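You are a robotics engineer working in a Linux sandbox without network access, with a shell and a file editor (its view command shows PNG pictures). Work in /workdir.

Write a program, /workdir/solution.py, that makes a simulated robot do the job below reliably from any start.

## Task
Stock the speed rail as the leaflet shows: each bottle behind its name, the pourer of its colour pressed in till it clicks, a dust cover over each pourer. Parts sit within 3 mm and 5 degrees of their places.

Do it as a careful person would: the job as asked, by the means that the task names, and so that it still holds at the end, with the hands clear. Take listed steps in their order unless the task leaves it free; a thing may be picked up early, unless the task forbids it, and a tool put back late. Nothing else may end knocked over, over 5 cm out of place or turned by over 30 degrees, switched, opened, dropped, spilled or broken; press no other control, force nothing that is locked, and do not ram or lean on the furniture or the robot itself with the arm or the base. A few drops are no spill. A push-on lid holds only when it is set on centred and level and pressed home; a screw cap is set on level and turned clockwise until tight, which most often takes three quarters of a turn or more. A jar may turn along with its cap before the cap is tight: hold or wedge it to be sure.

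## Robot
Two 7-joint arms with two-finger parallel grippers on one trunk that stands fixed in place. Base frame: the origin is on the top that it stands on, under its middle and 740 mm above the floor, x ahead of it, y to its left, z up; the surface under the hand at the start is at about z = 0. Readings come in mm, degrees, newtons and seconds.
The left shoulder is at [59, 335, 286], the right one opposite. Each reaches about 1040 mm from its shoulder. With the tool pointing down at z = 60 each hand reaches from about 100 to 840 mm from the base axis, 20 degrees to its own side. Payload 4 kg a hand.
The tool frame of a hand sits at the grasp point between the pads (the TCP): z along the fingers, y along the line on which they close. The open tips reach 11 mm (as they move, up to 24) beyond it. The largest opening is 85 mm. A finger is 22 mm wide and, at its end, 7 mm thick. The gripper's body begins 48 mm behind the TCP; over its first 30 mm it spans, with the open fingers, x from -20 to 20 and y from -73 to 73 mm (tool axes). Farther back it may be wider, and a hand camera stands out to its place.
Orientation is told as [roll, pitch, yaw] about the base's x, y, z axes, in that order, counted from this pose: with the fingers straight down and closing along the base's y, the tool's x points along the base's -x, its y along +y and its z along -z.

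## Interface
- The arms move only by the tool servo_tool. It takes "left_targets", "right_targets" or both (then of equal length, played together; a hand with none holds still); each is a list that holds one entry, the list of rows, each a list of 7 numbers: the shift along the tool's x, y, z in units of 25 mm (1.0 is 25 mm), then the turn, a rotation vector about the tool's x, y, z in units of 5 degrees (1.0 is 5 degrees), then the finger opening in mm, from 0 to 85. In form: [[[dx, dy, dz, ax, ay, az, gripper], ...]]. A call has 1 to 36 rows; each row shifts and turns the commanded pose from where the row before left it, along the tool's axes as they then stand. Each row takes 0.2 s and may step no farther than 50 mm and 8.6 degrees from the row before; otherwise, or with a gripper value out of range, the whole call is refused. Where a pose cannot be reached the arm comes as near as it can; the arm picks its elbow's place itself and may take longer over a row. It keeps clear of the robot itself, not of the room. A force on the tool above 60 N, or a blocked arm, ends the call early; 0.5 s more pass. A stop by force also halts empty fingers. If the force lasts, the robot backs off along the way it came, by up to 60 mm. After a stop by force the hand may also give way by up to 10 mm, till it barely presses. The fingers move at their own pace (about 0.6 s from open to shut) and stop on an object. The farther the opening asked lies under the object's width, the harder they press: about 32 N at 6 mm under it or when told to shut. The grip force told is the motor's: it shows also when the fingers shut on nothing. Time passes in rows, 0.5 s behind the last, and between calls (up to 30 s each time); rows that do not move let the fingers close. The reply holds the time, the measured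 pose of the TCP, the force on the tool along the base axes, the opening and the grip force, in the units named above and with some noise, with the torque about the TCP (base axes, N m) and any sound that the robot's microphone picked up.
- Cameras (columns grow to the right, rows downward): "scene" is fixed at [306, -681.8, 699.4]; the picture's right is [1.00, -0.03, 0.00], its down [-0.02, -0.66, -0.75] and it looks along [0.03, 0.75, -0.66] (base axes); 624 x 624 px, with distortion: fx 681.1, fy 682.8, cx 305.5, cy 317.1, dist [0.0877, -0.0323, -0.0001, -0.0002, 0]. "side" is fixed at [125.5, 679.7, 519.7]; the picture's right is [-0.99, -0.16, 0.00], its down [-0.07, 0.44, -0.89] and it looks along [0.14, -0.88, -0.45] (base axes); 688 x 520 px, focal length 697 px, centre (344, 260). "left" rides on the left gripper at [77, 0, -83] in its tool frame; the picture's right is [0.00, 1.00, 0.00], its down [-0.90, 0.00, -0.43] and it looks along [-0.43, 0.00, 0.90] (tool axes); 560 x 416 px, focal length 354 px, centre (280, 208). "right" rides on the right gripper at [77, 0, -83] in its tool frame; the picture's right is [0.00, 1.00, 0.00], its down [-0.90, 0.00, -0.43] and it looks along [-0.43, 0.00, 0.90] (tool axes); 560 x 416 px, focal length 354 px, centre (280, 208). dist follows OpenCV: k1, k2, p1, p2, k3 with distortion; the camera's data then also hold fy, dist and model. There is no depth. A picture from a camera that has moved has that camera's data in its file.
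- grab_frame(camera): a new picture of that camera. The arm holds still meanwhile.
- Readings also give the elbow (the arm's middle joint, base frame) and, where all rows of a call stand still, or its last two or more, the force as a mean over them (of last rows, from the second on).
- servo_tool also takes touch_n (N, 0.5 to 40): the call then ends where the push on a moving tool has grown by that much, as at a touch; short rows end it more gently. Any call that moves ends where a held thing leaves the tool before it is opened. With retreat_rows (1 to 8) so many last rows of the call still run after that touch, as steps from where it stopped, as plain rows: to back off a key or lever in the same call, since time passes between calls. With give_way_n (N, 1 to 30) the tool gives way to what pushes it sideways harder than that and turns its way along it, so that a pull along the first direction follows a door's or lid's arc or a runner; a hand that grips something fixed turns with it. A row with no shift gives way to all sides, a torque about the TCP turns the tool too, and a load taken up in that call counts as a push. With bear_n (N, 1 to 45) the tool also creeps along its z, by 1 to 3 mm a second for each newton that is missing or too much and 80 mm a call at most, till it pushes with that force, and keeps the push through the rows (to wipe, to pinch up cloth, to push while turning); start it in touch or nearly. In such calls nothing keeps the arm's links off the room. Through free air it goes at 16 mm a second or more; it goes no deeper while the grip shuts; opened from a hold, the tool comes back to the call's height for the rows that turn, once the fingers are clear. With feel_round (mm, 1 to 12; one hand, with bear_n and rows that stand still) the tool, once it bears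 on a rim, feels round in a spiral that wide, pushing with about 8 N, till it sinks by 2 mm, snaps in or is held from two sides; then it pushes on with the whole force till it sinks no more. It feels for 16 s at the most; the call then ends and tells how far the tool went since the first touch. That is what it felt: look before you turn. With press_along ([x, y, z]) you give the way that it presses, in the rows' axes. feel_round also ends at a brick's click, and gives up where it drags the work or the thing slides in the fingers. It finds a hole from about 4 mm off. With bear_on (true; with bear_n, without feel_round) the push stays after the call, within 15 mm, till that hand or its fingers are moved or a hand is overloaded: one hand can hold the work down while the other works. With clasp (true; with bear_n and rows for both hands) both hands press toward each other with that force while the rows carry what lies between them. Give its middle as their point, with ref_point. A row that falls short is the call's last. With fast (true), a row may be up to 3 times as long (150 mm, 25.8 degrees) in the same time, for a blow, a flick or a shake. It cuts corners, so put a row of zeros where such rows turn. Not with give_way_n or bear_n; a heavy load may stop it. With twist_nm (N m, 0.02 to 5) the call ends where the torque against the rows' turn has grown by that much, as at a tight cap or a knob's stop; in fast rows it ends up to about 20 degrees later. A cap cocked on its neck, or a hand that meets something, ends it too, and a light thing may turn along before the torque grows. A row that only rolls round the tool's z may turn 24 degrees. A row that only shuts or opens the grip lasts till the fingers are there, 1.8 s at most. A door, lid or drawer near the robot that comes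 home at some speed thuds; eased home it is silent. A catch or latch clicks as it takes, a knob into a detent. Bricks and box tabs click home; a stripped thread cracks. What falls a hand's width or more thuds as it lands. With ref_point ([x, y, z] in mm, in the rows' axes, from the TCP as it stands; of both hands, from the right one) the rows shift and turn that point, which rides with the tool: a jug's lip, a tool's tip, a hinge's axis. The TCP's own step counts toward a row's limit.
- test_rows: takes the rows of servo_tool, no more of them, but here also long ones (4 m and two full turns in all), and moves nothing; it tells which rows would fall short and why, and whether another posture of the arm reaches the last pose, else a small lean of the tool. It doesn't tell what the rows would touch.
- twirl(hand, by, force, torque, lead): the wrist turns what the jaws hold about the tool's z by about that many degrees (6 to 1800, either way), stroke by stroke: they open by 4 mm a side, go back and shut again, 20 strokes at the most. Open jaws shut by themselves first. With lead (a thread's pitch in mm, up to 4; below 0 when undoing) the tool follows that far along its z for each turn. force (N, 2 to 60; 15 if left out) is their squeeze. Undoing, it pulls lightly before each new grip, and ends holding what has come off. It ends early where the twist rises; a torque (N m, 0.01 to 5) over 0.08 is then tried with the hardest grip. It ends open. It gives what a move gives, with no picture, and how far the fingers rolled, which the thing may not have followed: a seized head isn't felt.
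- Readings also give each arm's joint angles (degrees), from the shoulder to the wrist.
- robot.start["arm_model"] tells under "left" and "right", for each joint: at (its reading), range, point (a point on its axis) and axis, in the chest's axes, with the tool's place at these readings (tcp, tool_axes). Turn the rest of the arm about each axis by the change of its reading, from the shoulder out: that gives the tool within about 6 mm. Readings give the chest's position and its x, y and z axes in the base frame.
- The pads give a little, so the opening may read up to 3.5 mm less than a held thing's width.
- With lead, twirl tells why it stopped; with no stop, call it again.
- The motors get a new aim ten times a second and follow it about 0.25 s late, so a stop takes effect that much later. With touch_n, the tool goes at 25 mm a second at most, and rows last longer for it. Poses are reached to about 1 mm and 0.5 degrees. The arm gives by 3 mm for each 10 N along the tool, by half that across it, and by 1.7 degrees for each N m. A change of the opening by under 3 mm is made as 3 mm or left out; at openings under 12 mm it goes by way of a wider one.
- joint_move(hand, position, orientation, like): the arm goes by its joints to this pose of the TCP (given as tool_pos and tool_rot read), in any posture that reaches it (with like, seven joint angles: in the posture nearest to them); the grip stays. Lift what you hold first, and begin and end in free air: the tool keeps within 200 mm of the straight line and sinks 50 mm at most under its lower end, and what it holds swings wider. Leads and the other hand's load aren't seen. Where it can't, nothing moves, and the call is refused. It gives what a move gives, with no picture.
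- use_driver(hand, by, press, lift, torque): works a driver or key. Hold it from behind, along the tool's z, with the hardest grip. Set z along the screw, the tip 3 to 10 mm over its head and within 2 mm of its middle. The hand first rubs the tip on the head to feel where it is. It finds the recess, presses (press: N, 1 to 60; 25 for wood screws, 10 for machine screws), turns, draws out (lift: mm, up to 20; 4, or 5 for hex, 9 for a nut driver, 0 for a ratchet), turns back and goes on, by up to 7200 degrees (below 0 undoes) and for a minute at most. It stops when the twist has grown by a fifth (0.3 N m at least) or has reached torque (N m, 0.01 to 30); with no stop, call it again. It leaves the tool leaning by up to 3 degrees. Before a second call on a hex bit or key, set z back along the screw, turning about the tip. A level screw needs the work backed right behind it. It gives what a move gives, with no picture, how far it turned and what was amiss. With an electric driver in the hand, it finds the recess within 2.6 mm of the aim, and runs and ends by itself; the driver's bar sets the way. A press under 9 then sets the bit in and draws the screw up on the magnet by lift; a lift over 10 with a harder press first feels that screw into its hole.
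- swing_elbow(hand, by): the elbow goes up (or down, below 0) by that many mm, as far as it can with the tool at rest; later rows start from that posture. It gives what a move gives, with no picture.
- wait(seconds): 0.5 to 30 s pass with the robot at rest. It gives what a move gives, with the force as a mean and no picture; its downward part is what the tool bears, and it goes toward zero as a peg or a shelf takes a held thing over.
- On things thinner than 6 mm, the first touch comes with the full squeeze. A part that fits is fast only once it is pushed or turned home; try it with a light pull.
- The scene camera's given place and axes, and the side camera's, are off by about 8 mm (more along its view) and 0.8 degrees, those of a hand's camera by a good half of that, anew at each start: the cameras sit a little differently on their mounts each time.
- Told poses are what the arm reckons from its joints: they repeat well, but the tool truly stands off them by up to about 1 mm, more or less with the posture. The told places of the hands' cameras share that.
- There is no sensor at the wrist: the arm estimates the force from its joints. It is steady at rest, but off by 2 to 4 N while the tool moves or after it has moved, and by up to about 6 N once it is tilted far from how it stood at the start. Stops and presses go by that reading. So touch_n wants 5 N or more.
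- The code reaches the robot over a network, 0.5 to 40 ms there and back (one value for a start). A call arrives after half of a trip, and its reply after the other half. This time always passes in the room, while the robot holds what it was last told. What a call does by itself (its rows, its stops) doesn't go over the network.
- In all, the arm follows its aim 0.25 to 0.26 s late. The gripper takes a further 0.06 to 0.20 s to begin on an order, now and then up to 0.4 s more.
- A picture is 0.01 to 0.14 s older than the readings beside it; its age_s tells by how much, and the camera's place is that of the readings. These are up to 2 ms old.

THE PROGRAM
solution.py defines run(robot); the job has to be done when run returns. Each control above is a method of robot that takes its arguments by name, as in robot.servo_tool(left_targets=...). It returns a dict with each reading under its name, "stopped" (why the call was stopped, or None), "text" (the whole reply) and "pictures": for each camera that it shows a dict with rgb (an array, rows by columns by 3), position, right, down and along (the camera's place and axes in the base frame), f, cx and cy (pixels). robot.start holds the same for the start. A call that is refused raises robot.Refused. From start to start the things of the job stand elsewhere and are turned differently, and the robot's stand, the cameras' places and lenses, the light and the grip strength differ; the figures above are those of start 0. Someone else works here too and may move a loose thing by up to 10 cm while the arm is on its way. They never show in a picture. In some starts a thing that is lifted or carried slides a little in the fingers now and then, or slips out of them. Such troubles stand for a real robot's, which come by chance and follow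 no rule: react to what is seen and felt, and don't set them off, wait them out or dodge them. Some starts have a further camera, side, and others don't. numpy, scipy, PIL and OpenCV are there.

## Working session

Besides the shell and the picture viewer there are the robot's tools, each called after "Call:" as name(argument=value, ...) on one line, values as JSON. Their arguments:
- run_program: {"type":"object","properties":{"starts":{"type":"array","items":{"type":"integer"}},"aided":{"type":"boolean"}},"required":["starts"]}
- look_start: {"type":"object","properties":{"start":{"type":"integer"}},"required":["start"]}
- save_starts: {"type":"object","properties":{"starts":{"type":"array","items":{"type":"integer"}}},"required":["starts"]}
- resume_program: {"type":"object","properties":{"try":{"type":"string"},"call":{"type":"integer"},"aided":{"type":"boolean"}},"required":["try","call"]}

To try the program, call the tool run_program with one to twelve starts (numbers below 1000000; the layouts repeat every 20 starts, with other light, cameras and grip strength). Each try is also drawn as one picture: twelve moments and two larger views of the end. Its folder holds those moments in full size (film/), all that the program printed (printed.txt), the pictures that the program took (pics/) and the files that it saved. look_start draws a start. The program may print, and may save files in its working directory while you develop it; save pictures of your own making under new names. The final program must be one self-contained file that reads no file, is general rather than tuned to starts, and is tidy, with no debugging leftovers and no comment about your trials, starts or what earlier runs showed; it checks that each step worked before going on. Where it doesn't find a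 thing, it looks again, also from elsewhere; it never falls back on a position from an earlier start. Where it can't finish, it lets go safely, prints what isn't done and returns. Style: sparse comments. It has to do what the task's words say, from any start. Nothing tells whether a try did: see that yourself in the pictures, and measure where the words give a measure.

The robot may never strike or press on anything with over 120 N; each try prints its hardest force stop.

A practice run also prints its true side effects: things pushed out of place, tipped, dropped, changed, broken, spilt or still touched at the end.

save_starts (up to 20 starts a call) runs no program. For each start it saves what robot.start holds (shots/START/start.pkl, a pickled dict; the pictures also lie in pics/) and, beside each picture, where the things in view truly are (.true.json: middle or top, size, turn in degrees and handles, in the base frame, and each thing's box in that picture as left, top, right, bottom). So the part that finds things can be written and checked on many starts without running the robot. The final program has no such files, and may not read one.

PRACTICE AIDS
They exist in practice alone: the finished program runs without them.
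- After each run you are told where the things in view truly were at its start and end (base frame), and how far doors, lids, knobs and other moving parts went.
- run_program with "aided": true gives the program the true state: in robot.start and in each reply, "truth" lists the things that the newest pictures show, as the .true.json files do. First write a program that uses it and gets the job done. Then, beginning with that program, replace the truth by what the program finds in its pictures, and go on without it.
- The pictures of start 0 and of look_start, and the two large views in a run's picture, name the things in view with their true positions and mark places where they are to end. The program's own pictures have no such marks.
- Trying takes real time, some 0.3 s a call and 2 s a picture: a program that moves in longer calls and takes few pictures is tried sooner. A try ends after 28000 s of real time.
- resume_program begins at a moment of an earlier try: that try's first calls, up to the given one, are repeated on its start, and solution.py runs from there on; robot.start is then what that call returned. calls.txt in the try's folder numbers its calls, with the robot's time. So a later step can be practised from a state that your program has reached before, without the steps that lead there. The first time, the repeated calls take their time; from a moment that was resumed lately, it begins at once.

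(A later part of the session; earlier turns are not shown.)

```bash
cd /workdir/dev; wc -l v2.py m2.py rec.py; cat mk.sh; cat v2.py
```

```text
  658 v2.py
  776 m2.py
   49 rec.py
 1483 total
cd /workdir/dev; cat v2.py m2.py > S.py; cat S.py rec.py > ../solution.py
if [ -n "$1" ]; then sed -i "s/^INJECT=\[\]; SEED=0; FRAC=.*/$1/" ../solution.py; fi
"""Stocks the speed rail: bottles behind their names, pourers clicked in, dust covers on."""
import collections
import contextlib
import copy
import itertools

import cv2
import numpy as np
from scipy import ndimage, optimize
from scipy.spatial.transform import Rotation

UP = np.array([0.0, 0.0, 1.0])
# For each colour, along the hue: how well the hue suits it, and the least saturation.
HUES = {'green': ([48, 62, 170, 195], [0.24, 0.22, 0.18, 0.18]), 'yellow': ([35, 38, 55, 70], [0.66, 0.6, 0.3, 0.3]),
        'orange': ([8, 14, 26, 29], [0.48, 0.5, 0.62, 0.66]), 'purple': ([-105, -85, 2, 14], [0.15, 0.15, 0.2, 0.25])}
RAIL_TOP, RAIL_SIZE, WELL_PITCH, WELL_RADIUS, WELL_FLOOR = 44.0, (326.0, 84.0), 80.0, 28.4, 4.0
LEAFLET_WIDTH = 420.0


def unit(v):
    return v / (np.linalg.norm(v, axis=-1, keepdims=True) + 1e-12)


def heading(degrees):
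    a = np.radians(degrees)
    return np.stack([np.cos(a), np.sin(a), np.zeros_like(a)], -1)


def bearing(v):
    return np.degrees(np.arctan2(v[..., 1], v[..., 0]))


def dot(a, b):
    return (a * b).sum(-1)


def wrap(degrees):
    return (degrees + 180.0) % 360.0 - 180.0


def ramp(x, none, full):
    return np.clip((x - none) / (full - none), 0, 1)


def turned(v, rotvec):
    return Rotation.from_rotvec(rotvec).apply(v)


def sample(image, uv):
    flat = uv.reshape(-1, 2).astype(np.float32)
    count = len(flat)
    flat = np.concatenate([flat, np.zeros((-count % 256 or 256 * (count == 0), 2), np.float32)]).reshape(-1, 256, 2)
    out = cv2.remap(image, flat, None, cv2.INTER_LINEAR, borderMode=cv2.BORDER_REPLICATE)
    return out.reshape(-1, *image.shape[2:])[:count].reshape(*uv.shape[:-1], *image.shape[2:])


def tip_reach(opening):
    """How far the fingertips lie beyond the TCP at this opening."""
    return np.sqrt(57.15 ** 2 - (opening / 2 - 5.4) ** 2) - 33.1


def finger_pieces(opening):
    """Corners of the convex pieces of both fingers, in the tool's frame."""
    y, z = opening / 2, tip_reach(opening)
    pieces = [[(11, y, z), (11, y + 8, z), (11, y + 8, z - 38), (11, y, z - 38)],
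              [(8, y + 7, z - 6), (8, y + 13, z - 7), (8, y + 17, z - 30), (8, y + 7, z - 38)],
              [(14, y + 3, z - 38), (14, y + 20, z - 38), (12, y + 26, z - 44), (14, 42 + y / 2, -58), (19, 12 + y / 2, -55)]]
    return [np.array([(x * sx, y * sy, z) for x, y, z in piece for sx in (-1, 1)]) for piece in pieces for sy in (-1, 1)]


# ---------------------------------------------------------------- pictures

class Camera:
    """What is learnt about a hand's camera: the error of its mount, and its colour cast."""

    def __init__(self):
        self.shift, self.turn, self.gain, self.known = np.zeros(3), np.zeros(3), None, False

    def balance(self, rgb):
        """Scales the colours so that the counter's wood always looks the same."""
        if self.gain is None:
            px = rgb[::3, ::3].reshape(-1, 3).astype(float) + 1
            wood = px[(px[:, 0] > 1.35 * px[:, 2]) & (px[:, 0] > 1.1 * px[:, 1]) & (px[:, 0] < 250) & (px[:, 1] > 70)]
            if len(wood) < 500:
                return rgb / np.float32(255)
            self.gain = np.array([1.30, 1.0, 0.62]) / np.median(wood / wood[:, 1:2], 0)
        return (rgb * (self.gain / 255)).astype(np.float32)


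class View:
    def __init__(self, picture, camera, tool, opening):
        self.camera, self.tool, self.opening = camera, tool, opening
        self.told = np.array(picture['position'], float), np.array([picture[k] for k in ('right', 'down', 'along')], float).T
        self.f, self.centre = picture['f'], np.array([picture['cx'], picture['cy']]) - 0.5
        rgb = self.rgb = cv2.GaussianBlur(camera.balance(picture['rgb']), (0, 0), 0.7)
        self.lab = cv2.cvtColor(np.clip(rgb, 0, 1), cv2.COLOR_RGB2Lab) * np.float32([0.8, 1, 1])
        self.hsv = cv2.cvtColor(rgb, cv2.COLOR_RGB2HSV)
        self.mask_fingers()
        self.level = float(np.median(self.hsv[..., 2][self.open > 0]))
        self.masks = {}

    @property
    def origin(self):
        return self.told[0] + self.told[1] @ self.camera.shift

    @property
    def axes(self):
        return self.told[1] @ Rotation.from_rotvec(self.camera.turn).as_matrix()

    def project(self, points):
        q = (points - self.origin) @ self.axes
        return q[..., :2] / np.maximum(q[..., 2:], 1.0) * self.f + self.centre

    def mask_fingers(self):
        self.open = np.ones(self.lab.shape[:2], np.float32)
        for piece in finger_pieces(self.opening):
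            uv = self.project(self.tool[0] + piece @ self.tool[1].T)
            cv2.fillConvexPoly(self.open, cv2.convexHull(np.int32(uv)), 0)
        self.open = cv2.erode(self.open, np.ones((7, 7) if self.camera.known else (35, 35)))
        self.open[:2] = self.open[-2:] = self.open[:, :2] = self.open[:, -2:] = 0

    def mask(self, colour):
        """How much each pixel looks like this colour, from 0 to 1."""
        if colour not in self.masks:
            hue, sat, value = cv2.split(self.hsv)
            hue, value = (hue + 130) % 360 - 130, value / self.level
            if colour == 'black':
                m = ramp(value, 1.0, 0.6) * ramp(sat * value, 0.37, 0.18) * (1 - self.mask('green') - self.mask('purple'))
            elif colour == 'steel':
                m = ramp(sat, 0.33, 0.2) * ramp(value, 0.15, 0.3)
            elif colour == 'wood':
                m = (abs(hue - 34) < 9) & (abs(sat - 0.5) < 0.2) & (value > 0.62)
            else:
                hues, pale = HUES[colour]
                m = np.interp(hue, hues, [0, 1, 1, 0]) * ramp(sat - np.interp(hue, hues, pale), 0, 0.08)
                m *= ramp(value, 0.35, 0.5) if colour in ('orange', 'yellow') else ramp(value, 0.1, 0.18)
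            self.masks[colour] = m.astype(np.float32)
        return self.masks[colour]

    def sees(self, uv):
        return sample(self.open, uv) > 0.99

    def emptiness(self, points):
        """How far round each point nothing but bare counter is seen."""
        bare = cv2.distanceTransform(np.uint8(self.mask('wood') * self.open), cv2.DIST_L2, 3)
        return sample(bare, self.project(points)) * ((points - self.origin) @ self.axes[:, 2]) / self.f

    def without(self, parts):
        """The same view, blind where these parts stand."""
        view = copy.copy(self)
        view.open = self.open.copy()
        for part in parts:
            for low, high, r in part.shape.hull:
                points = np.vstack([part.ring(r + 1, z, 12) for z in (low, high)])
                if ((points - self.origin) @ self.axes[:, 2]).min() > 20:
                    cv2.fillConvexPoly(view.open, cv2.convexHull(np.int32(self.project(points))), 0)
        return view


# ---------------------------------------------------------------- models

class Shape:
    """A round part. Outline, visible rings and spots that bear its colour are (radius, height); hull lists enclosing
    cylinders (low, high, radius). While it stands, it is seen between the heights in shown, and in colour above tinted."""

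    def __init__(self, outline, rings, spots=(), hull=(), shown=(-np.inf, np.inf), tinted=0.0):
        self.r, self.z = np.array(outline, float).T
        self.rings, self.spots, self.hull, self.shown, self.tinted = rings, spots, hull, shown, tinted
        self.radius, self.low, self.high = self.r.max(), self.z[0], self.z[-1]
        self.middle = (self.low + self.high) / 2

    def radius_at(self, z):
        return np.interp(z, self.z, self.r, left=-1, right=-1)

    def lowest(self, feet, axes):
        rise = axes[..., 2:]
        return feet[..., 2] + (self.z * rise - self.r * np.sqrt(np.maximum(1 - rise ** 2, 0))).min(-1)


BOTTLE = Shape([(25, 0), (27.05, 2), (27.05, 90), (26.4, 98), (24.6, 106), (22.3, 111), (19, 116), (14.7, 122), (12.6, 127),
                (12.5, 143.5), (13.95, 144), (13.95, 149.3), (12.8, 150)],
               [(27, 2.2), (27.3, 61.6), (27.2, 88), (14, 149.5), (8.8, 149.1)],
               [(27, 4), (27, 28), (27, 52), (25, 104), (22, 111), (19, 116), (14, 122), (13, 138), (15, 148)],
               [(0, 112, 27), (112, 124, 21), (124, 150, 14)], tinted=94)
POURER = Shape([(4.5, -22), (7, -18), (7.8, -0.01), (17.5, 0), (17.5, 3.2), (14, 3.21), (14, 17.7), (11, 20.9), (3.3, 20.91), (2.8, 42)],
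               [(17.5, 0.01), (17.5, 3.2), (14, 3.6), (14, 17.7), (11, 20.9)], [(17, 2), (14, 8), (14, 16)],
               [(-22, 0, 8), (0, 21, 17.5), (21, 60, 11)], shown=(0, 20.95))
COVER = Shape([(17.75, 0), (17.75, 60.8), (15.2, 64.1)], [(15.9, 0), (17.8, 0), (17.8, 60.8), (15.2, 64.1)],
              [(18, 3), (18, 22), (18, 41), (18, 60)], [(0, 64, 18)])
SPOUT = Shape([(2.7, 0), (2.3, 18.3)], [])
TIP, VENT, WELL = (Shape([(r, -0.01), (r, 0)], [(r, 0)]) for r in (2.3, 1.4, WELL_RADIUS))


class Part:
    """A round part at a place: the foot of its axis (a pourer's flange), and the axis."""

    def __init__(self, shape, colour, foot, axis=UP):
        self.shape, self.colour = shape, colour
        self.foot, self.axis = np.array(foot, float), np.array(axis, float)
        self.quality = 0.0

    def at(self, height):
        return self.foot + height * self.axis

    def ring(self, radius, height, count):
        e1 = unit(np.cross(self.axis, [0.31, 0.87, 0.38]))
        t = np.linspace(0, 2 * np.pi, count, endpoint=False)[:, None]
        return self.at(height) + radius * (np.cos(t) * e1 + np.sin(t) * np.cross(self.axis, e1))

    def moved(self, shift, turn=np.zeros(3), pivot=np.zeros(3)):
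        return Part(self.shape, self.colour, pivot + shift + turned(self.foot - pivot, turn), turned(self.axis, turn))

    def flipped(self):
        return Part(self.shape, self.colour, self.at(2 * self.shape.middle), -self.axis)

    @property
    def middle(self):
        return self.at(self.shape.middle)

    @property
    def tilt(self):
        return float(np.degrees(np.arccos(np.clip(self.axis[2], -1, 1))))

    @property
    def fallen(self):
        return self.tilt > 20

    def spheres(self):
        """Small spheres (x, y, z, radius) that cover the part's surface."""
        rings = [self.ring(r - 3, z, 8) for low, high, r in self.shape.hull
                 for z in np.linspace(low + 3, high - 3, int((high - low) / 30) + 2)]
        return np.pad(np.vstack(rings), ((0, 0), (0, 1)), constant_values=3)

    def hides(self, points, eye, beyond=False):
        """Whether the part lies between each point and the eye (or anywhere on that line)."""
        way = unit(eye - points)
        span = np.hypot(self.shape.radius, (self.shape.high - self.shape.low) / 2)
        nearest = dot(self.middle - points, way)
        start = nearest - span if beyond else np.maximum(nearest - span, 1.5)
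        t = start[:, None] + np.linspace(0, 1, 64) * np.maximum(nearest + span - start, 0)[:, None]
        d = points - self.foot
        z = (d @ self.axis)[:, None] + t * (way @ self.axis)[:, None]
        r2 = dot(d, d)[:, None] + 2 * t * dot(d, way)[:, None] + t * t - z * z
        return (np.sqrt(np.maximum(r2, 0)) < self.shape.radius_at(z) - 0.25).any(1)

    def edges(self, eye):
        """Points on the edges seen from the eye, with the normals of their planes of sight."""
        s, a = self.shape, self.axis
        h = (eye - self.foot) @ a
        near = eye - self.foot - h * a
        d = np.linalg.norm(near) + 1e-6
        e1 = near / d
        e2 = np.cross(a, e1)
        z = np.arange(s.low + 0.7, s.high, 1.5)
        r = s.radius_at(z)
        segment = np.searchsorted(s.z, z) - 1
        slope = np.diff(s.r)[segment] / np.diff(s.z)[segment]
        c = (r - slope * (z - h)) / d
        z, r, slope, c = (np.tile(v[abs(c) < 0.98], 2)[:, None] for v in (z, r, slope, c))
        out = c * e1 + np.sqrt(1 - c * c) * np.repeat([1, -1], len(c) // 2)[:, None] * e2
        points, normals = [self.foot + z * a + r * out], [unit(out - slope * a)]
        for r, z in s.rings:
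            points.append(self.ring(r, z, 48))
            out = points[-1] - self.at(z)
            n = unit(np.cross(np.cross(a, out), points[-1] - eye))
            normals.append(n * np.sign(dot(n, out))[:, None])
        points, normals = np.concatenate(points), np.concatenate(normals)
        z = (points - self.foot) @ a
        seen = ~self.hides(points, eye) & (self.fallen | (z > s.shown[0]) & (z < s.shown[1]))
        return points[seen], normals[seen]


class Rail:
    """The rail: the middle of its top, and its direction from the leaflet's left to its right."""

    def __init__(self, foot, axis):
        self.foot, self.axis = np.array(foot, float), np.array(axis, float)
        self.middle, self.back = self.foot, np.cross(UP, self.axis)

    def moved(self, shift, turn=np.zeros(3), pivot=np.zeros(3)):
        return Rail(pivot + shift + turned(self.foot - pivot, turn), turned(self.axis, turn))

    def well(self, index):
        return self.foot + (index - 1.5) * WELL_PITCH * self.axis

    def edges(self, eye):
        out = heading(np.arange(0, 360, 6.0))
        points = np.concatenate([self.well(i) + WELL_RADIUS * out for i in range(4)])
        normals = unit(np.cross(np.tile(np.cross(UP, out), (4, 1)), points - eye))
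        return points, normals


# ---------------------------------------------------------------- fitting models to pictures

def model_edges(view, model, others):
    """The model's visible edges: points, pixels, image normals and pixels per mm of shift."""
    eye = view.origin
    points, normals = model.edges(eye)
    uv = view.project(points)
    keep = view.sees(uv)
    for other in others:
        sight = unit(model.middle - eye)
        if np.linalg.norm(np.cross(other.middle - eye, sight)) < 250:
            keep[keep] = ~other.hides(points[keep], eye)
    points, normals, uv = points[keep], normals[keep], uv[keep]
    across = normals @ view.axes[:, :2]
    depth = (points - eye) @ view.axes[:, 2]
    return points, uv, unit(across), normals * (view.f / depth / np.linalg.norm(across, axis=1))[:, None]


def edge_profile(view, uv, across, reach):
    """Edge strength across each model edge, in steps of half a pixel."""
    steps = np.arange(-reach - 0.5, reach + 0.6, 0.5)
    line = uv[:, None] + steps[:, None] * across[:, None]
    along = (across[:, ::-1] * [1, -1])[:, None]
    values = (sample(view.lab, line + along) + sample(view.lab, line - along) + sample(view.lab, line)) / 3
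    return steps[1:-1], np.linalg.norm(values[:, 2:] - values[:, :-2], axis=2)


def match_edges(view, model, others, reach):
    """For each model edge, how far off the picture's edge lies, and how much that counts."""
    points, uv, across, slope = model_edges(view, model, others)
    steps, strength = edge_profile(view, uv, across, reach)
    inner = strength[:, 1:-1]
    peaks = (inner >= strength[:, :-2]) & (inner > strength[:, 2:])
< truncated lines 333-409 >
...view alone; returns the rail."""
    sightings = []
    for view, i in itertools.product(views, range(4)):
        well = Part(WELL, 'steel', rail.well(i))
        if len(model_edges(view, well, ())[0]) > 0.7 * len(well.edges(view.origin)[0]):
            well = settle(well, [view], ON_TABLE)
            if well.quality > 0.35:
                sightings.append((view, i, view.project(well.foot)))

    def misfit(x):
        camera.shift, camera.turn = 4 * x[:3], 0.008 * x[3:6]
        wells = shifted(x).well
        return np.concatenate([0.5 * x[:6], 0.02 * x[6:]] + [view.project(wells(i)) - uv for view, i, uv in sightings])

    shifted, x = lambda x: rail.moved([*x[6:8], 0], UP * x[8] / 200, rail.foot), np.zeros(9)
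    for loss, scale in (('soft_l1', 2.0), ('cauchy', 1.5)):
        x = optimize.least_squares(misfit, x, loss=loss, f_scale=scale, max_nfev=30).x
    misfit(x)
    return shifted(x)


def calibrate(camera, views, models):
    """Adjusts the camera's mount together with the places of things seen from several sides."""
    camera.known = True
    for view in views:
        view.mask_fingers()
    prior = 1 / np.array([4, 4, 4, 0.008, 0.008, 0.008]) ** 2
    for reach in (4, 3, 3, 2, 2, 2):
        size = 6 + 3 * len(models)
        lhs, rhs = np.diag(np.r_[prior, np.tile([0.01, 0.01, 10], len(models))]), np.zeros(size)
        rhs[:6] = -prior * np.r_[camera.shift, camera.turn]
        for view, (i, model) in itertools.product(views, enumerate(models)):
            others = [m for m in models if m is not model and isinstance(m, Part)]
            points, slope, offset, weight = match_edges(view, model, others, reach)
            rows = np.zeros((len(offset), size))
            mount = -jacobian(points, slope, view.origin)
            rows[:, :6] = np.hstack([mount[:, :3] @ view.told[1], mount[:, 3:] @ view.told[1]])
            rows[:, 6 + 3 * i:9 + 3 * i] = jacobian(points, slope, model.middle)[:, [0, 1, 5]]
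            weight = 0.3 * weight / (1 + (offset / (0.3 * reach)) ** 2)
            lhs, rhs = lhs + rows.T @ (rows * weight[:, None]), rhs + rows.T @ (weight * offset)
        x = np.linalg.solve(lhs, rhs)
        camera.shift, camera.turn = camera.shift + x[:3], camera.turn + x[3:6]
        models = [m.moved([dx, dy, 0], UP * turn, m.middle) for m, (dx, dy, turn) in zip(models, x[6:].reshape(-1, 3))]
    return models


# ---------------------------------------------------------------- finding things

def peaks(score, count, apart):
    top = np.argwhere((score == ndimage.maximum_filter(score, apart, mode='nearest')) & (score > 0))
    return sorted(map(tuple, top), key=lambda k: -score[k])[:count]


def tally(views, colour, points):
    """In how many views each point is in sight, and in how many it shows this colour."""
    return np.sum([(v.sees(uv), v.sees(uv) * sample(v.mask(colour), uv)) for v in views for uv in [v.project(points)]], 0)


def find_rail(views):
    """The steel oblong of the rail's size that stands free on the counter, or None."""
    step, yaws, scores = 3.0, np.arange(-178, -1, 2.0), []
    plane = np.stack(np.broadcast_arrays(np.arange(60, 660, step)[:, None], np.arange(-480, 480, step), RAIL_TOP), -1)
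    seen, steel = tally(views, 'steel', plane)
    steel = np.float32((2 * steel - seen) / np.maximum(seen, 1.3))
    cells = np.stack(np.meshgrid(*[np.arange(-66, 67) * step] * 2, indexing='ij'), -1)
    for axis in heading(yaws):
        outside = np.maximum(abs(cells @ axis[:2]) - RAIL_SIZE[0] / 2, abs(cells @ np.cross(UP, axis)[:2]) - RAIL_SIZE[1] / 2)
        kernel = (outside < 0) - 1.5 * ((outside > 4) & (outside < 28))
        scores.append(cv2.filter2D(steel, -1, np.float32(kernel / abs(kernel).sum()), borderType=cv2.BORDER_CONSTANT))
    k, i, j = np.unravel_index(np.argmax(scores), np.shape(scores))
    note('rough rail', scores[k][i, j], np.sort([s[:, abs(np.arange(320) - j) > 70].max() for s in scores])[-1])
    return Rail(plane[i, j], heading(yaws[k])) if scores[k][i, j] > 0.65 else None


def find_leaflet(rail, views):
    """The middle of the leaflet's foot, where the bare counter ends behind the rail, and its direction; or None."""
    along, behind, found = np.arange(-450, 451, 10.0), np.arange(70, 400, 3.0), []
    for axis in heading(bearing(rail.axis) + np.arange(-10, 11, 2.0)):
        plane = rail.foot * [1, 1, 0] + along[:, None, None] * axis + behind[:, None] * np.cross(UP, axis)
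        seen, wood = tally(views, 'wood', plane)
        step = ndimage.correlate1d(wood / np.maximum(seen, 1), [0.25] * 4 + [-0.25] * 4) * (ndimage.minimum_filter1d(seen, 9) > 0)
        score = ndimage.uniform_filter1d(step - 0.15, int(LEAFLET_WIDTH / 10) + 1, axis=0, mode='constant')
        found.append((score.max(), len(found), plane.reshape(-1, 3)[score.argmax()], axis))
    return max(found)[2:] if max(found)[0] > 0.2 else None


def read_names(rail, views):
    """The colours of the bars over the rail's names, from left to right, or None."""
    tints = np.array([(-0.9, -0.7, -0.9), (0.05, -0.05, -0.65), (-0.05, -0.55, -0.9), (-0.55, -0.8, -0.5)])
    along, height = np.meshgrid(np.arange(-30, 31, 2.0), np.arange(28, 36, 0.5))
    bars = [[], [], [], []]
    for view, i in itertools.product(views, range(4)):
        front = rail.well(i) * [1, 1, 0] - rail.back * RAIL_SIZE[1] / 2
        uv = view.project(front + along[..., None] * rail.axis + height[..., None] * UP)
        if unit(front - view.origin) @ rail.back > 0.25 and view.sees(uv).all():
            bars[i].append(np.median(np.log(sample(view.rgb, uv) + 0.02), axis=(0, 1)))
    if all(bars):
        seen, known = ((v - v.mean(0)) @ (np.eye(3) - 0.27) for v in (np.array([np.mean(b, 0) for b in bars]), tints))
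        match = seen @ known.T / np.linalg.norm(seen) / np.linalg.norm(known)
        *_, second, best = sorted((match[range(4), order].sum(), order) for order in itertools.permutations(range(4)))
        note('names', round(best[0], 2), round(second[0], 2))
        if best[0] > max(0.7, second[0] + 0.04):
            return [list(HUES)[k] for k in best[1]]


def colour_score(shape, colour, feet, axes, views, fallen=False):
    """For many trial poses at once: how much of the part, and how little beside it, would show its colour."""
    spots = [(r, z, shape.radius, colour) for r, z in shape.spots if fallen or z > shape.tinted]
    spots += [(5, z, 8, 'black') for z in (-12, -18) if fallen and shape is POURER]
    total, seen = np.zeros(feet.shape[:-1]), np.zeros(feet.shape[:-1])
    for view in views:
        side = unit(np.cross(axes, feet - view.origin))
        for (r, z, widest, paint), way in itertools.product(spots, (-1, 1)):
            inner, outer = (view.project(feet + z * axes + way * across * side) for across in (0.75 * r, widest + 4))
            visible = view.sees(inner)
            total += visible * sample(view.mask(paint), inner) * (1 - 0.6 * sample(view.mask(paint), outer))
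            seen += visible
    return total / np.maximum(seen + 1, (3 if fallen and len(views) > 1 else 1.5) * len(spots))


def likeness(part, views, others=()):
    """How well the part's outline parts its colour from the rest, from 0 to 1."""
    contrast = []
    for view in views:
        points, uv, across, slope = model_edges(view, part, others)
        z = (points - part.foot) @ part.axis
        rim = ~part.hides(points + 1.5 * unit(slope), view.origin, beyond=True)
        rim &= (z > (0 if part.fallen else part.shape.tinted) - 0.1) & (z < part.shape.shown[1])
        gap = (2 + 1.5 * np.linalg.norm(slope, axis=1, keepdims=True)) * across
        contrast += list((sample(view.mask(part.colour), uv - gap) - sample(view.mask(part.colour), uv + gap))[rim])
    return max(np.sum(contrast), 0) / max(len(contrast), 30)


def ranked(parts, views, others):
    """The parts by how well both their edges and their colour suit the views, without doubles."""
    kept = []
    for part in parts:
        part.quality = np.sqrt(part.quality * likeness(part, views, others))
    for part in sorted(parts, key=lambda p: -p.quality):
        if all(np.linalg.norm(part.middle - p.middle) > 1.5 * part.shape.radius for p in kept + [o for o in others if o.shape is part.shape]):
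            kept.append(part)
    return kept


def adjust(part, views, others=(), reach=4.0):
    """Fits a part that is close to where it is believed to be, keeping its height."""
    part = search(part, views, level_grid(reach, 0.5, 2.0, 3 * part.fallen), others)
    return refine(part, views, LEVEL, others, reaches=(3, 2, 2))


def adjust_closely(part, view, others):
    """Fits a part that is right before the camera, where an error of a millimetre in height shows."""
    part = search(adjust(part, [view], others, 6), [view], cube_grid(0.5, 7), others)
    return refine(part, [view], np.diag([30, 30, 3, 0.04 * part.fallen, 0.04 * part.fallen, 0.3]), others, reaches=(3, 2, 2))


def find_like(model, views, area, count=1, others=()):
    """Parts at the model's height and tilt with their feet in the area (x0, x1, y0, y1), the likeliest first."""
    feet = np.stack(np.broadcast_arrays(np.arange(*area[:2], 4.0)[:, None], np.arange(*area[2:], 4.0), model.foot[2]), -1)
    score = ndimage.gaussian_filter(colour_score(model.shape, model.colour, feet, model.axis, views, model.fallen), 1.0)
    rough = [search(model.moved(feet[k] - model.foot), views, level_grid(18, 1), others)
             for k in peaks(score * (score > 0.25), 3 * count + 3, 7)]
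    return ranked([adjust(part, views, others) for part in rough], views, others)


def find_fallen(shape, colour, views, area, others):
    """Parts that lie or lean in the area, the likeliest first. It takes views from several sides."""
    random = np.random.default_rng(0)
    blind = [view.without(others) for view in views]
    core = 105.0 if shape is BOTTLE else shape.middle

    def rate(cores, axes):
        feet = cores - core * axes
        lowest = shape.lowest(feet, axes)
        return colour_score(shape, colour, feet, axes, blind, True) - 0.03 * np.maximum(-lowest, 0) - 0.001 * abs(lowest)

    cells = np.stack(np.meshgrid(np.arange(*area[:2], 6.0), np.arange(*area[2:], 6.0), shape.radius + np.array([0, 12, 28, 44])), -1).reshape(-1, 3)
    seen, inside = tally(blind, colour, cells)
    cells = cells[inside > 0.6 * np.maximum(seen, 2)]
    if not len(cells):
        return []
    cores = cells[random.integers(len(cells), size=20000)]
    axes = unit(random.normal(size=cores.shape) * [1, 1, 0.3])
    score = rate(cores, axes)
    for spread, count in ((1.0, 24), (0.7, 16), (0.5, 12), (0.3, 8), (0.2, 6)):
        best = []
        while len(best) < count and score.max() > -1:
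            best.append(score.argmax())
            score[(np.linalg.norm(cores - cores[best[-1]], axis=1) < shape.radius) & (axes @ axes[best[-1]] > 0.8)] = -1
        cores = np.repeat(cores[best], 300, 0) + spread * 5 * random.normal(size=(300 * len(best), 3))
        axes = unit(np.repeat(axes[best], 300, 0) + spread * 0.2 * random.normal(size=cores.shape))
        score = rate(cores, axes)
    best = score.reshape(-1, 300).argmax(1) + 300 * np.arange(len(best))
    guesses = [Part(shape, colour, cores[k] - core * axes[k], axes[k]) for k in best]
    if shape is POURER:
        guesses = aim_pourer(guesses[score[best].argmax()], views, others)
    found = []
    for part in guesses:
        sideways = unit(np.cross(part.axis, UP))
        shifts = grid(*[(np.r_[1.3 * way, 0, 0, 0], 4) for way in (part.axis, sideways, np.cross(sideways, part.axis))])
        turns = grid(*[(np.r_[0, 0, 0, 0.03 * way], 5) for way in (sideways, np.cross(sideways, part.axis))])
        for twists in (shifts, turns, shifts):
            part = search(part, views, twists, others)
        found += [refine(p, views, FREE, others) for p in [part, part.flipped()][:1 + (shape is COVER)]]
    return ranked(found, views, others)


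def squareness(view, part, others):
    """How much the picture's edges run along the part's outline rather than across it, from -1 to 1."""
    _, uv, across, _ = model_edges(view, part, others)
    square, askew = (edge_profile(view, uv, n, 0.5)[1].mean(1) for n in (across, across[:, ::-1] * [1, -1]))
    return np.mean((square - askew) / (square + askew + 1)) if len(uv) > 4 else 0.15


def aim_pourer(rough, views, others):
    """The likeliest poses of a fallen pourer. Its coloured body is nearly a ball, so only edges tell its axis."""
    rise, fits = np.linspace(-0.5, 0.99, 130)[:, None], []
    for axis in rise * UP + np.sqrt(1 - rise ** 2) * heading(137.5 * np.arange(len(rise))):
        part = Part(POURER, rough.colour, rough.middle - POURER.middle * axis, axis)
        part = refine(search(part, views, cube_grid(1.5, 3), others), views, FREE, others, reaches=(3, 2))
        stem = Part(SPOUT, 'steel', part.at(24), part.axis)
        fits.append((part.quality * (0.3 + np.mean([squareness(view, stem, []) for view in views])), len(fits), part))
    return [part for *_, part in sorted(fits)[-6:]]


def right_way_round(cover, view, others):
    """Whether the cover's mouth is at the end where it is believed to be. A mouth shows fainter edges than a top."""
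    bonus = 0.085 if 45 < cover.tilt < 135 else 0.015
    rate = lambda p: adjust_closely(p, view, others).quality + bonus * (dot(view.origin - p.foot, p.axis) < 0)
    return rate(cover) > rate(cover.flipped())


def spout_direction(pourer, view):
    """The yaw in which the spout bends away from the upright pourer's axis."""
    def strength(yaw):
        way = heading(yaw)
        spout = Part(SPOUT, 'steel', pourer.at(42.4), unit(8 * way + 16.5 * pourer.axis))
        tip, vent = Part(TIP, 'steel', spout.at(SPOUT.high), spout.axis), Part(VENT, 'steel', pourer.at(23.7) - 7.5 * way)
        return squareness(view, spout, []) + squareness(view, tip, []) + squareness(view, vent, [spout, pourer])

    return max(max(np.arange(0, 360, 4.0), key=strength) + np.arange(-4, 4.1), key=strength)


def fit_in_hand(part, view):
    """The held part's pose, given where it was before it may have slid or swung between the pads."""
    x, y, z = view.tool[1].T
    pivot, step = view.tool[0] + 10 * z, 1.5 if part.shape is BOTTLE else 5.0
    twists = grid((np.r_[0.5 * x, 0, 0, 0], 7), (np.r_[0.4 * y, 0, 0, 0], 6), (np.r_[0.7 * z, 0, 0, 0], 7))
    freedom = np.array([np.r_[5 * x, 0, 0, 0], np.r_[2 * y, 0, 0, 0], np.r_[10 * z, 0, 0, 0], np.r_[0, 0, 0, 0.04 / step ** 1.5 * y]]).T
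    fits = []
    for slide, swing in [(0, 0), *itertools.product((0, 9, 18), np.arange(-5, 6))]:
        guess = search(part.moved(-slide * UP, np.radians(swing * step) * y, pivot), [view], twists, pivot=pivot)
        fit = refine(guess, [view], freedom, pivot=pivot, reaches=(3, 2, 2, 2))
        fits.append((fit.quality - 0.01 * abs(swing) * step - 0.002 * slide, len(fits), fit))
        if fits[0][0] > 0.8:
            break
    return max(fits)[2]
```

```bash
cd /workdir/dev; sed -n 328,412p v2.py
```

```text
    a, b, c = strength[rows, k - 1], strength[rows, k], strength[rows, k + 1]
    offset = steps[k] + 0.25 * np.clip((a - c) / np.minimum(a - 2 * b + c, -1e-6), -1, 1)
    weight = np.clip((b - 0.8) / 3.0, 0, 1) * (rating.max(1) > 0)
    return points, slope, offset, weight


def jacobian(points, slope, pivot):
    return np.hstack([slope, np.cross(points - pivot, slope)])


ON_TABLE = np.diag([30.0, 30, 0, 0, 0, 0])
LEVEL = np.diag([30.0, 30, 0, 0, 0, 0.3])
FREE = np.diag([30.0, 30, 30, 0.3, 0.3, 0.3])


def refine(model, views, freedom, others=(), pivot=None, reaches=(4, 3, 2, 2, 2)):
    """Fits the model to the views' edges. The columns of freedom are the likely shifts and turns about the pivot."""
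    pivot = model.middle if pivot is None else pivot
    x, fitted = np.zeros(freedom.shape[1]), model
    for reach in reaches:
        lhs, rhs, good, count = np.eye(len(x)), -x, 0.0, 0
        for view in views:
            points, slope, offset, weight = match_edges(view, fitted, others, reach)
            rows = jacobian(points, slope, pivot) @ freedom
            good, count = good + (weight * (abs(offset) < 1)).sum(), count + len(offset)
            weight = weight / (1 + (offset / (0.3 * reach)) ** 2)
            lhs, rhs = lhs + rows.T @ (rows * weight[:, None]), rhs + rows.T @ (weight * offset)
        x = x + np.linalg.solve(lhs, rhs)
        twist = freedom @ x
        fitted = model.moved(twist[:3], twist[3:], pivot)
    fitted.quality = good / max(count, 40)
    return fitted


def search(model, views, twists, others=(), pivot=None):
    """Moves the model by that one of the given small twists which best suits the views' edges."""
    pivot = model.middle if pivot is None else pivot
    total = np.zeros(len(twists))
    for view in views:
        points, uv, across, slope = model_edges(view, model, others)
        if len(uv):
            offsets = twists @ jacobian(points, slope, pivot).T
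            reach = min(np.ceil(abs(offsets).max()) + 2, 90)
            strength = edge_profile(view, uv, across, reach)[1]
            strength = strength / (strength + 4)
            strength -= 0.7 * ndimage.uniform_filter1d(strength, 15, axis=1)
            k = np.clip(np.rint((offsets + reach) * 2).astype(int), 0, strength.shape[1] - 1)
            total += strength[np.arange(len(uv)), k].sum(1)
    best = twists[total.argmax()]
    return model.moved(best[:3], best[3:], pivot)


def grid(*spans):
    """All sums of multiples of the given twists; each span is (twist, count to either side)."""
    steps = np.array(list(itertools.product(*(range(-n, n + 1) for _, n in spans))), float)
    return steps @ np.array([twist for twist, _ in spans], float)


def level_grid(reach, step, turn=0.0, turns=0):
    n = int(round(reach / step))
    return grid(([step, 0, 0, 0, 0, 0], n), ([0, step, 0, 0, 0, 0], n), ([0, 0, 0, 0, 0, np.radians(turn)], turns))


def cube_grid(step, count):
    return grid(*[(step * way, count) for way in np.eye(6)[:3]])


def settle(model, views, freedom):
    """The best fit of the model, at its height, within some 18 mm of where it is."""
    starts = (search(model.moved(shift[:3]), views, level_grid(6, 1)) for shift in level_grid(12, 12))
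    return max((refine(start, views, freedom, reaches=(3, 2, 2)) for start in starts), key=lambda fit: fit.quality)


def calibrate_roughly(camera, views, rail):
    """A first guess at the camera's mount, from where each well appears in each view alone; returns the rail."""
    sightings = []
    for view, i in itertools.product(views, range(4)):
        well = Part(WELL, 'steel', rail.well(i))
        if len(model_edges(view, well, ())[0]) > 0.7 * len(well.edges(view.origin)[0]):
            well = settle(well, [view], ON_TABLE)
            if well.quality > 0.35:
                sightings.append((view, i, view.project(well.foot)))

    def misfit(x):
        camera.shift, camera.turn = 4 * x[:3], 0.008 * x[3:6]
```

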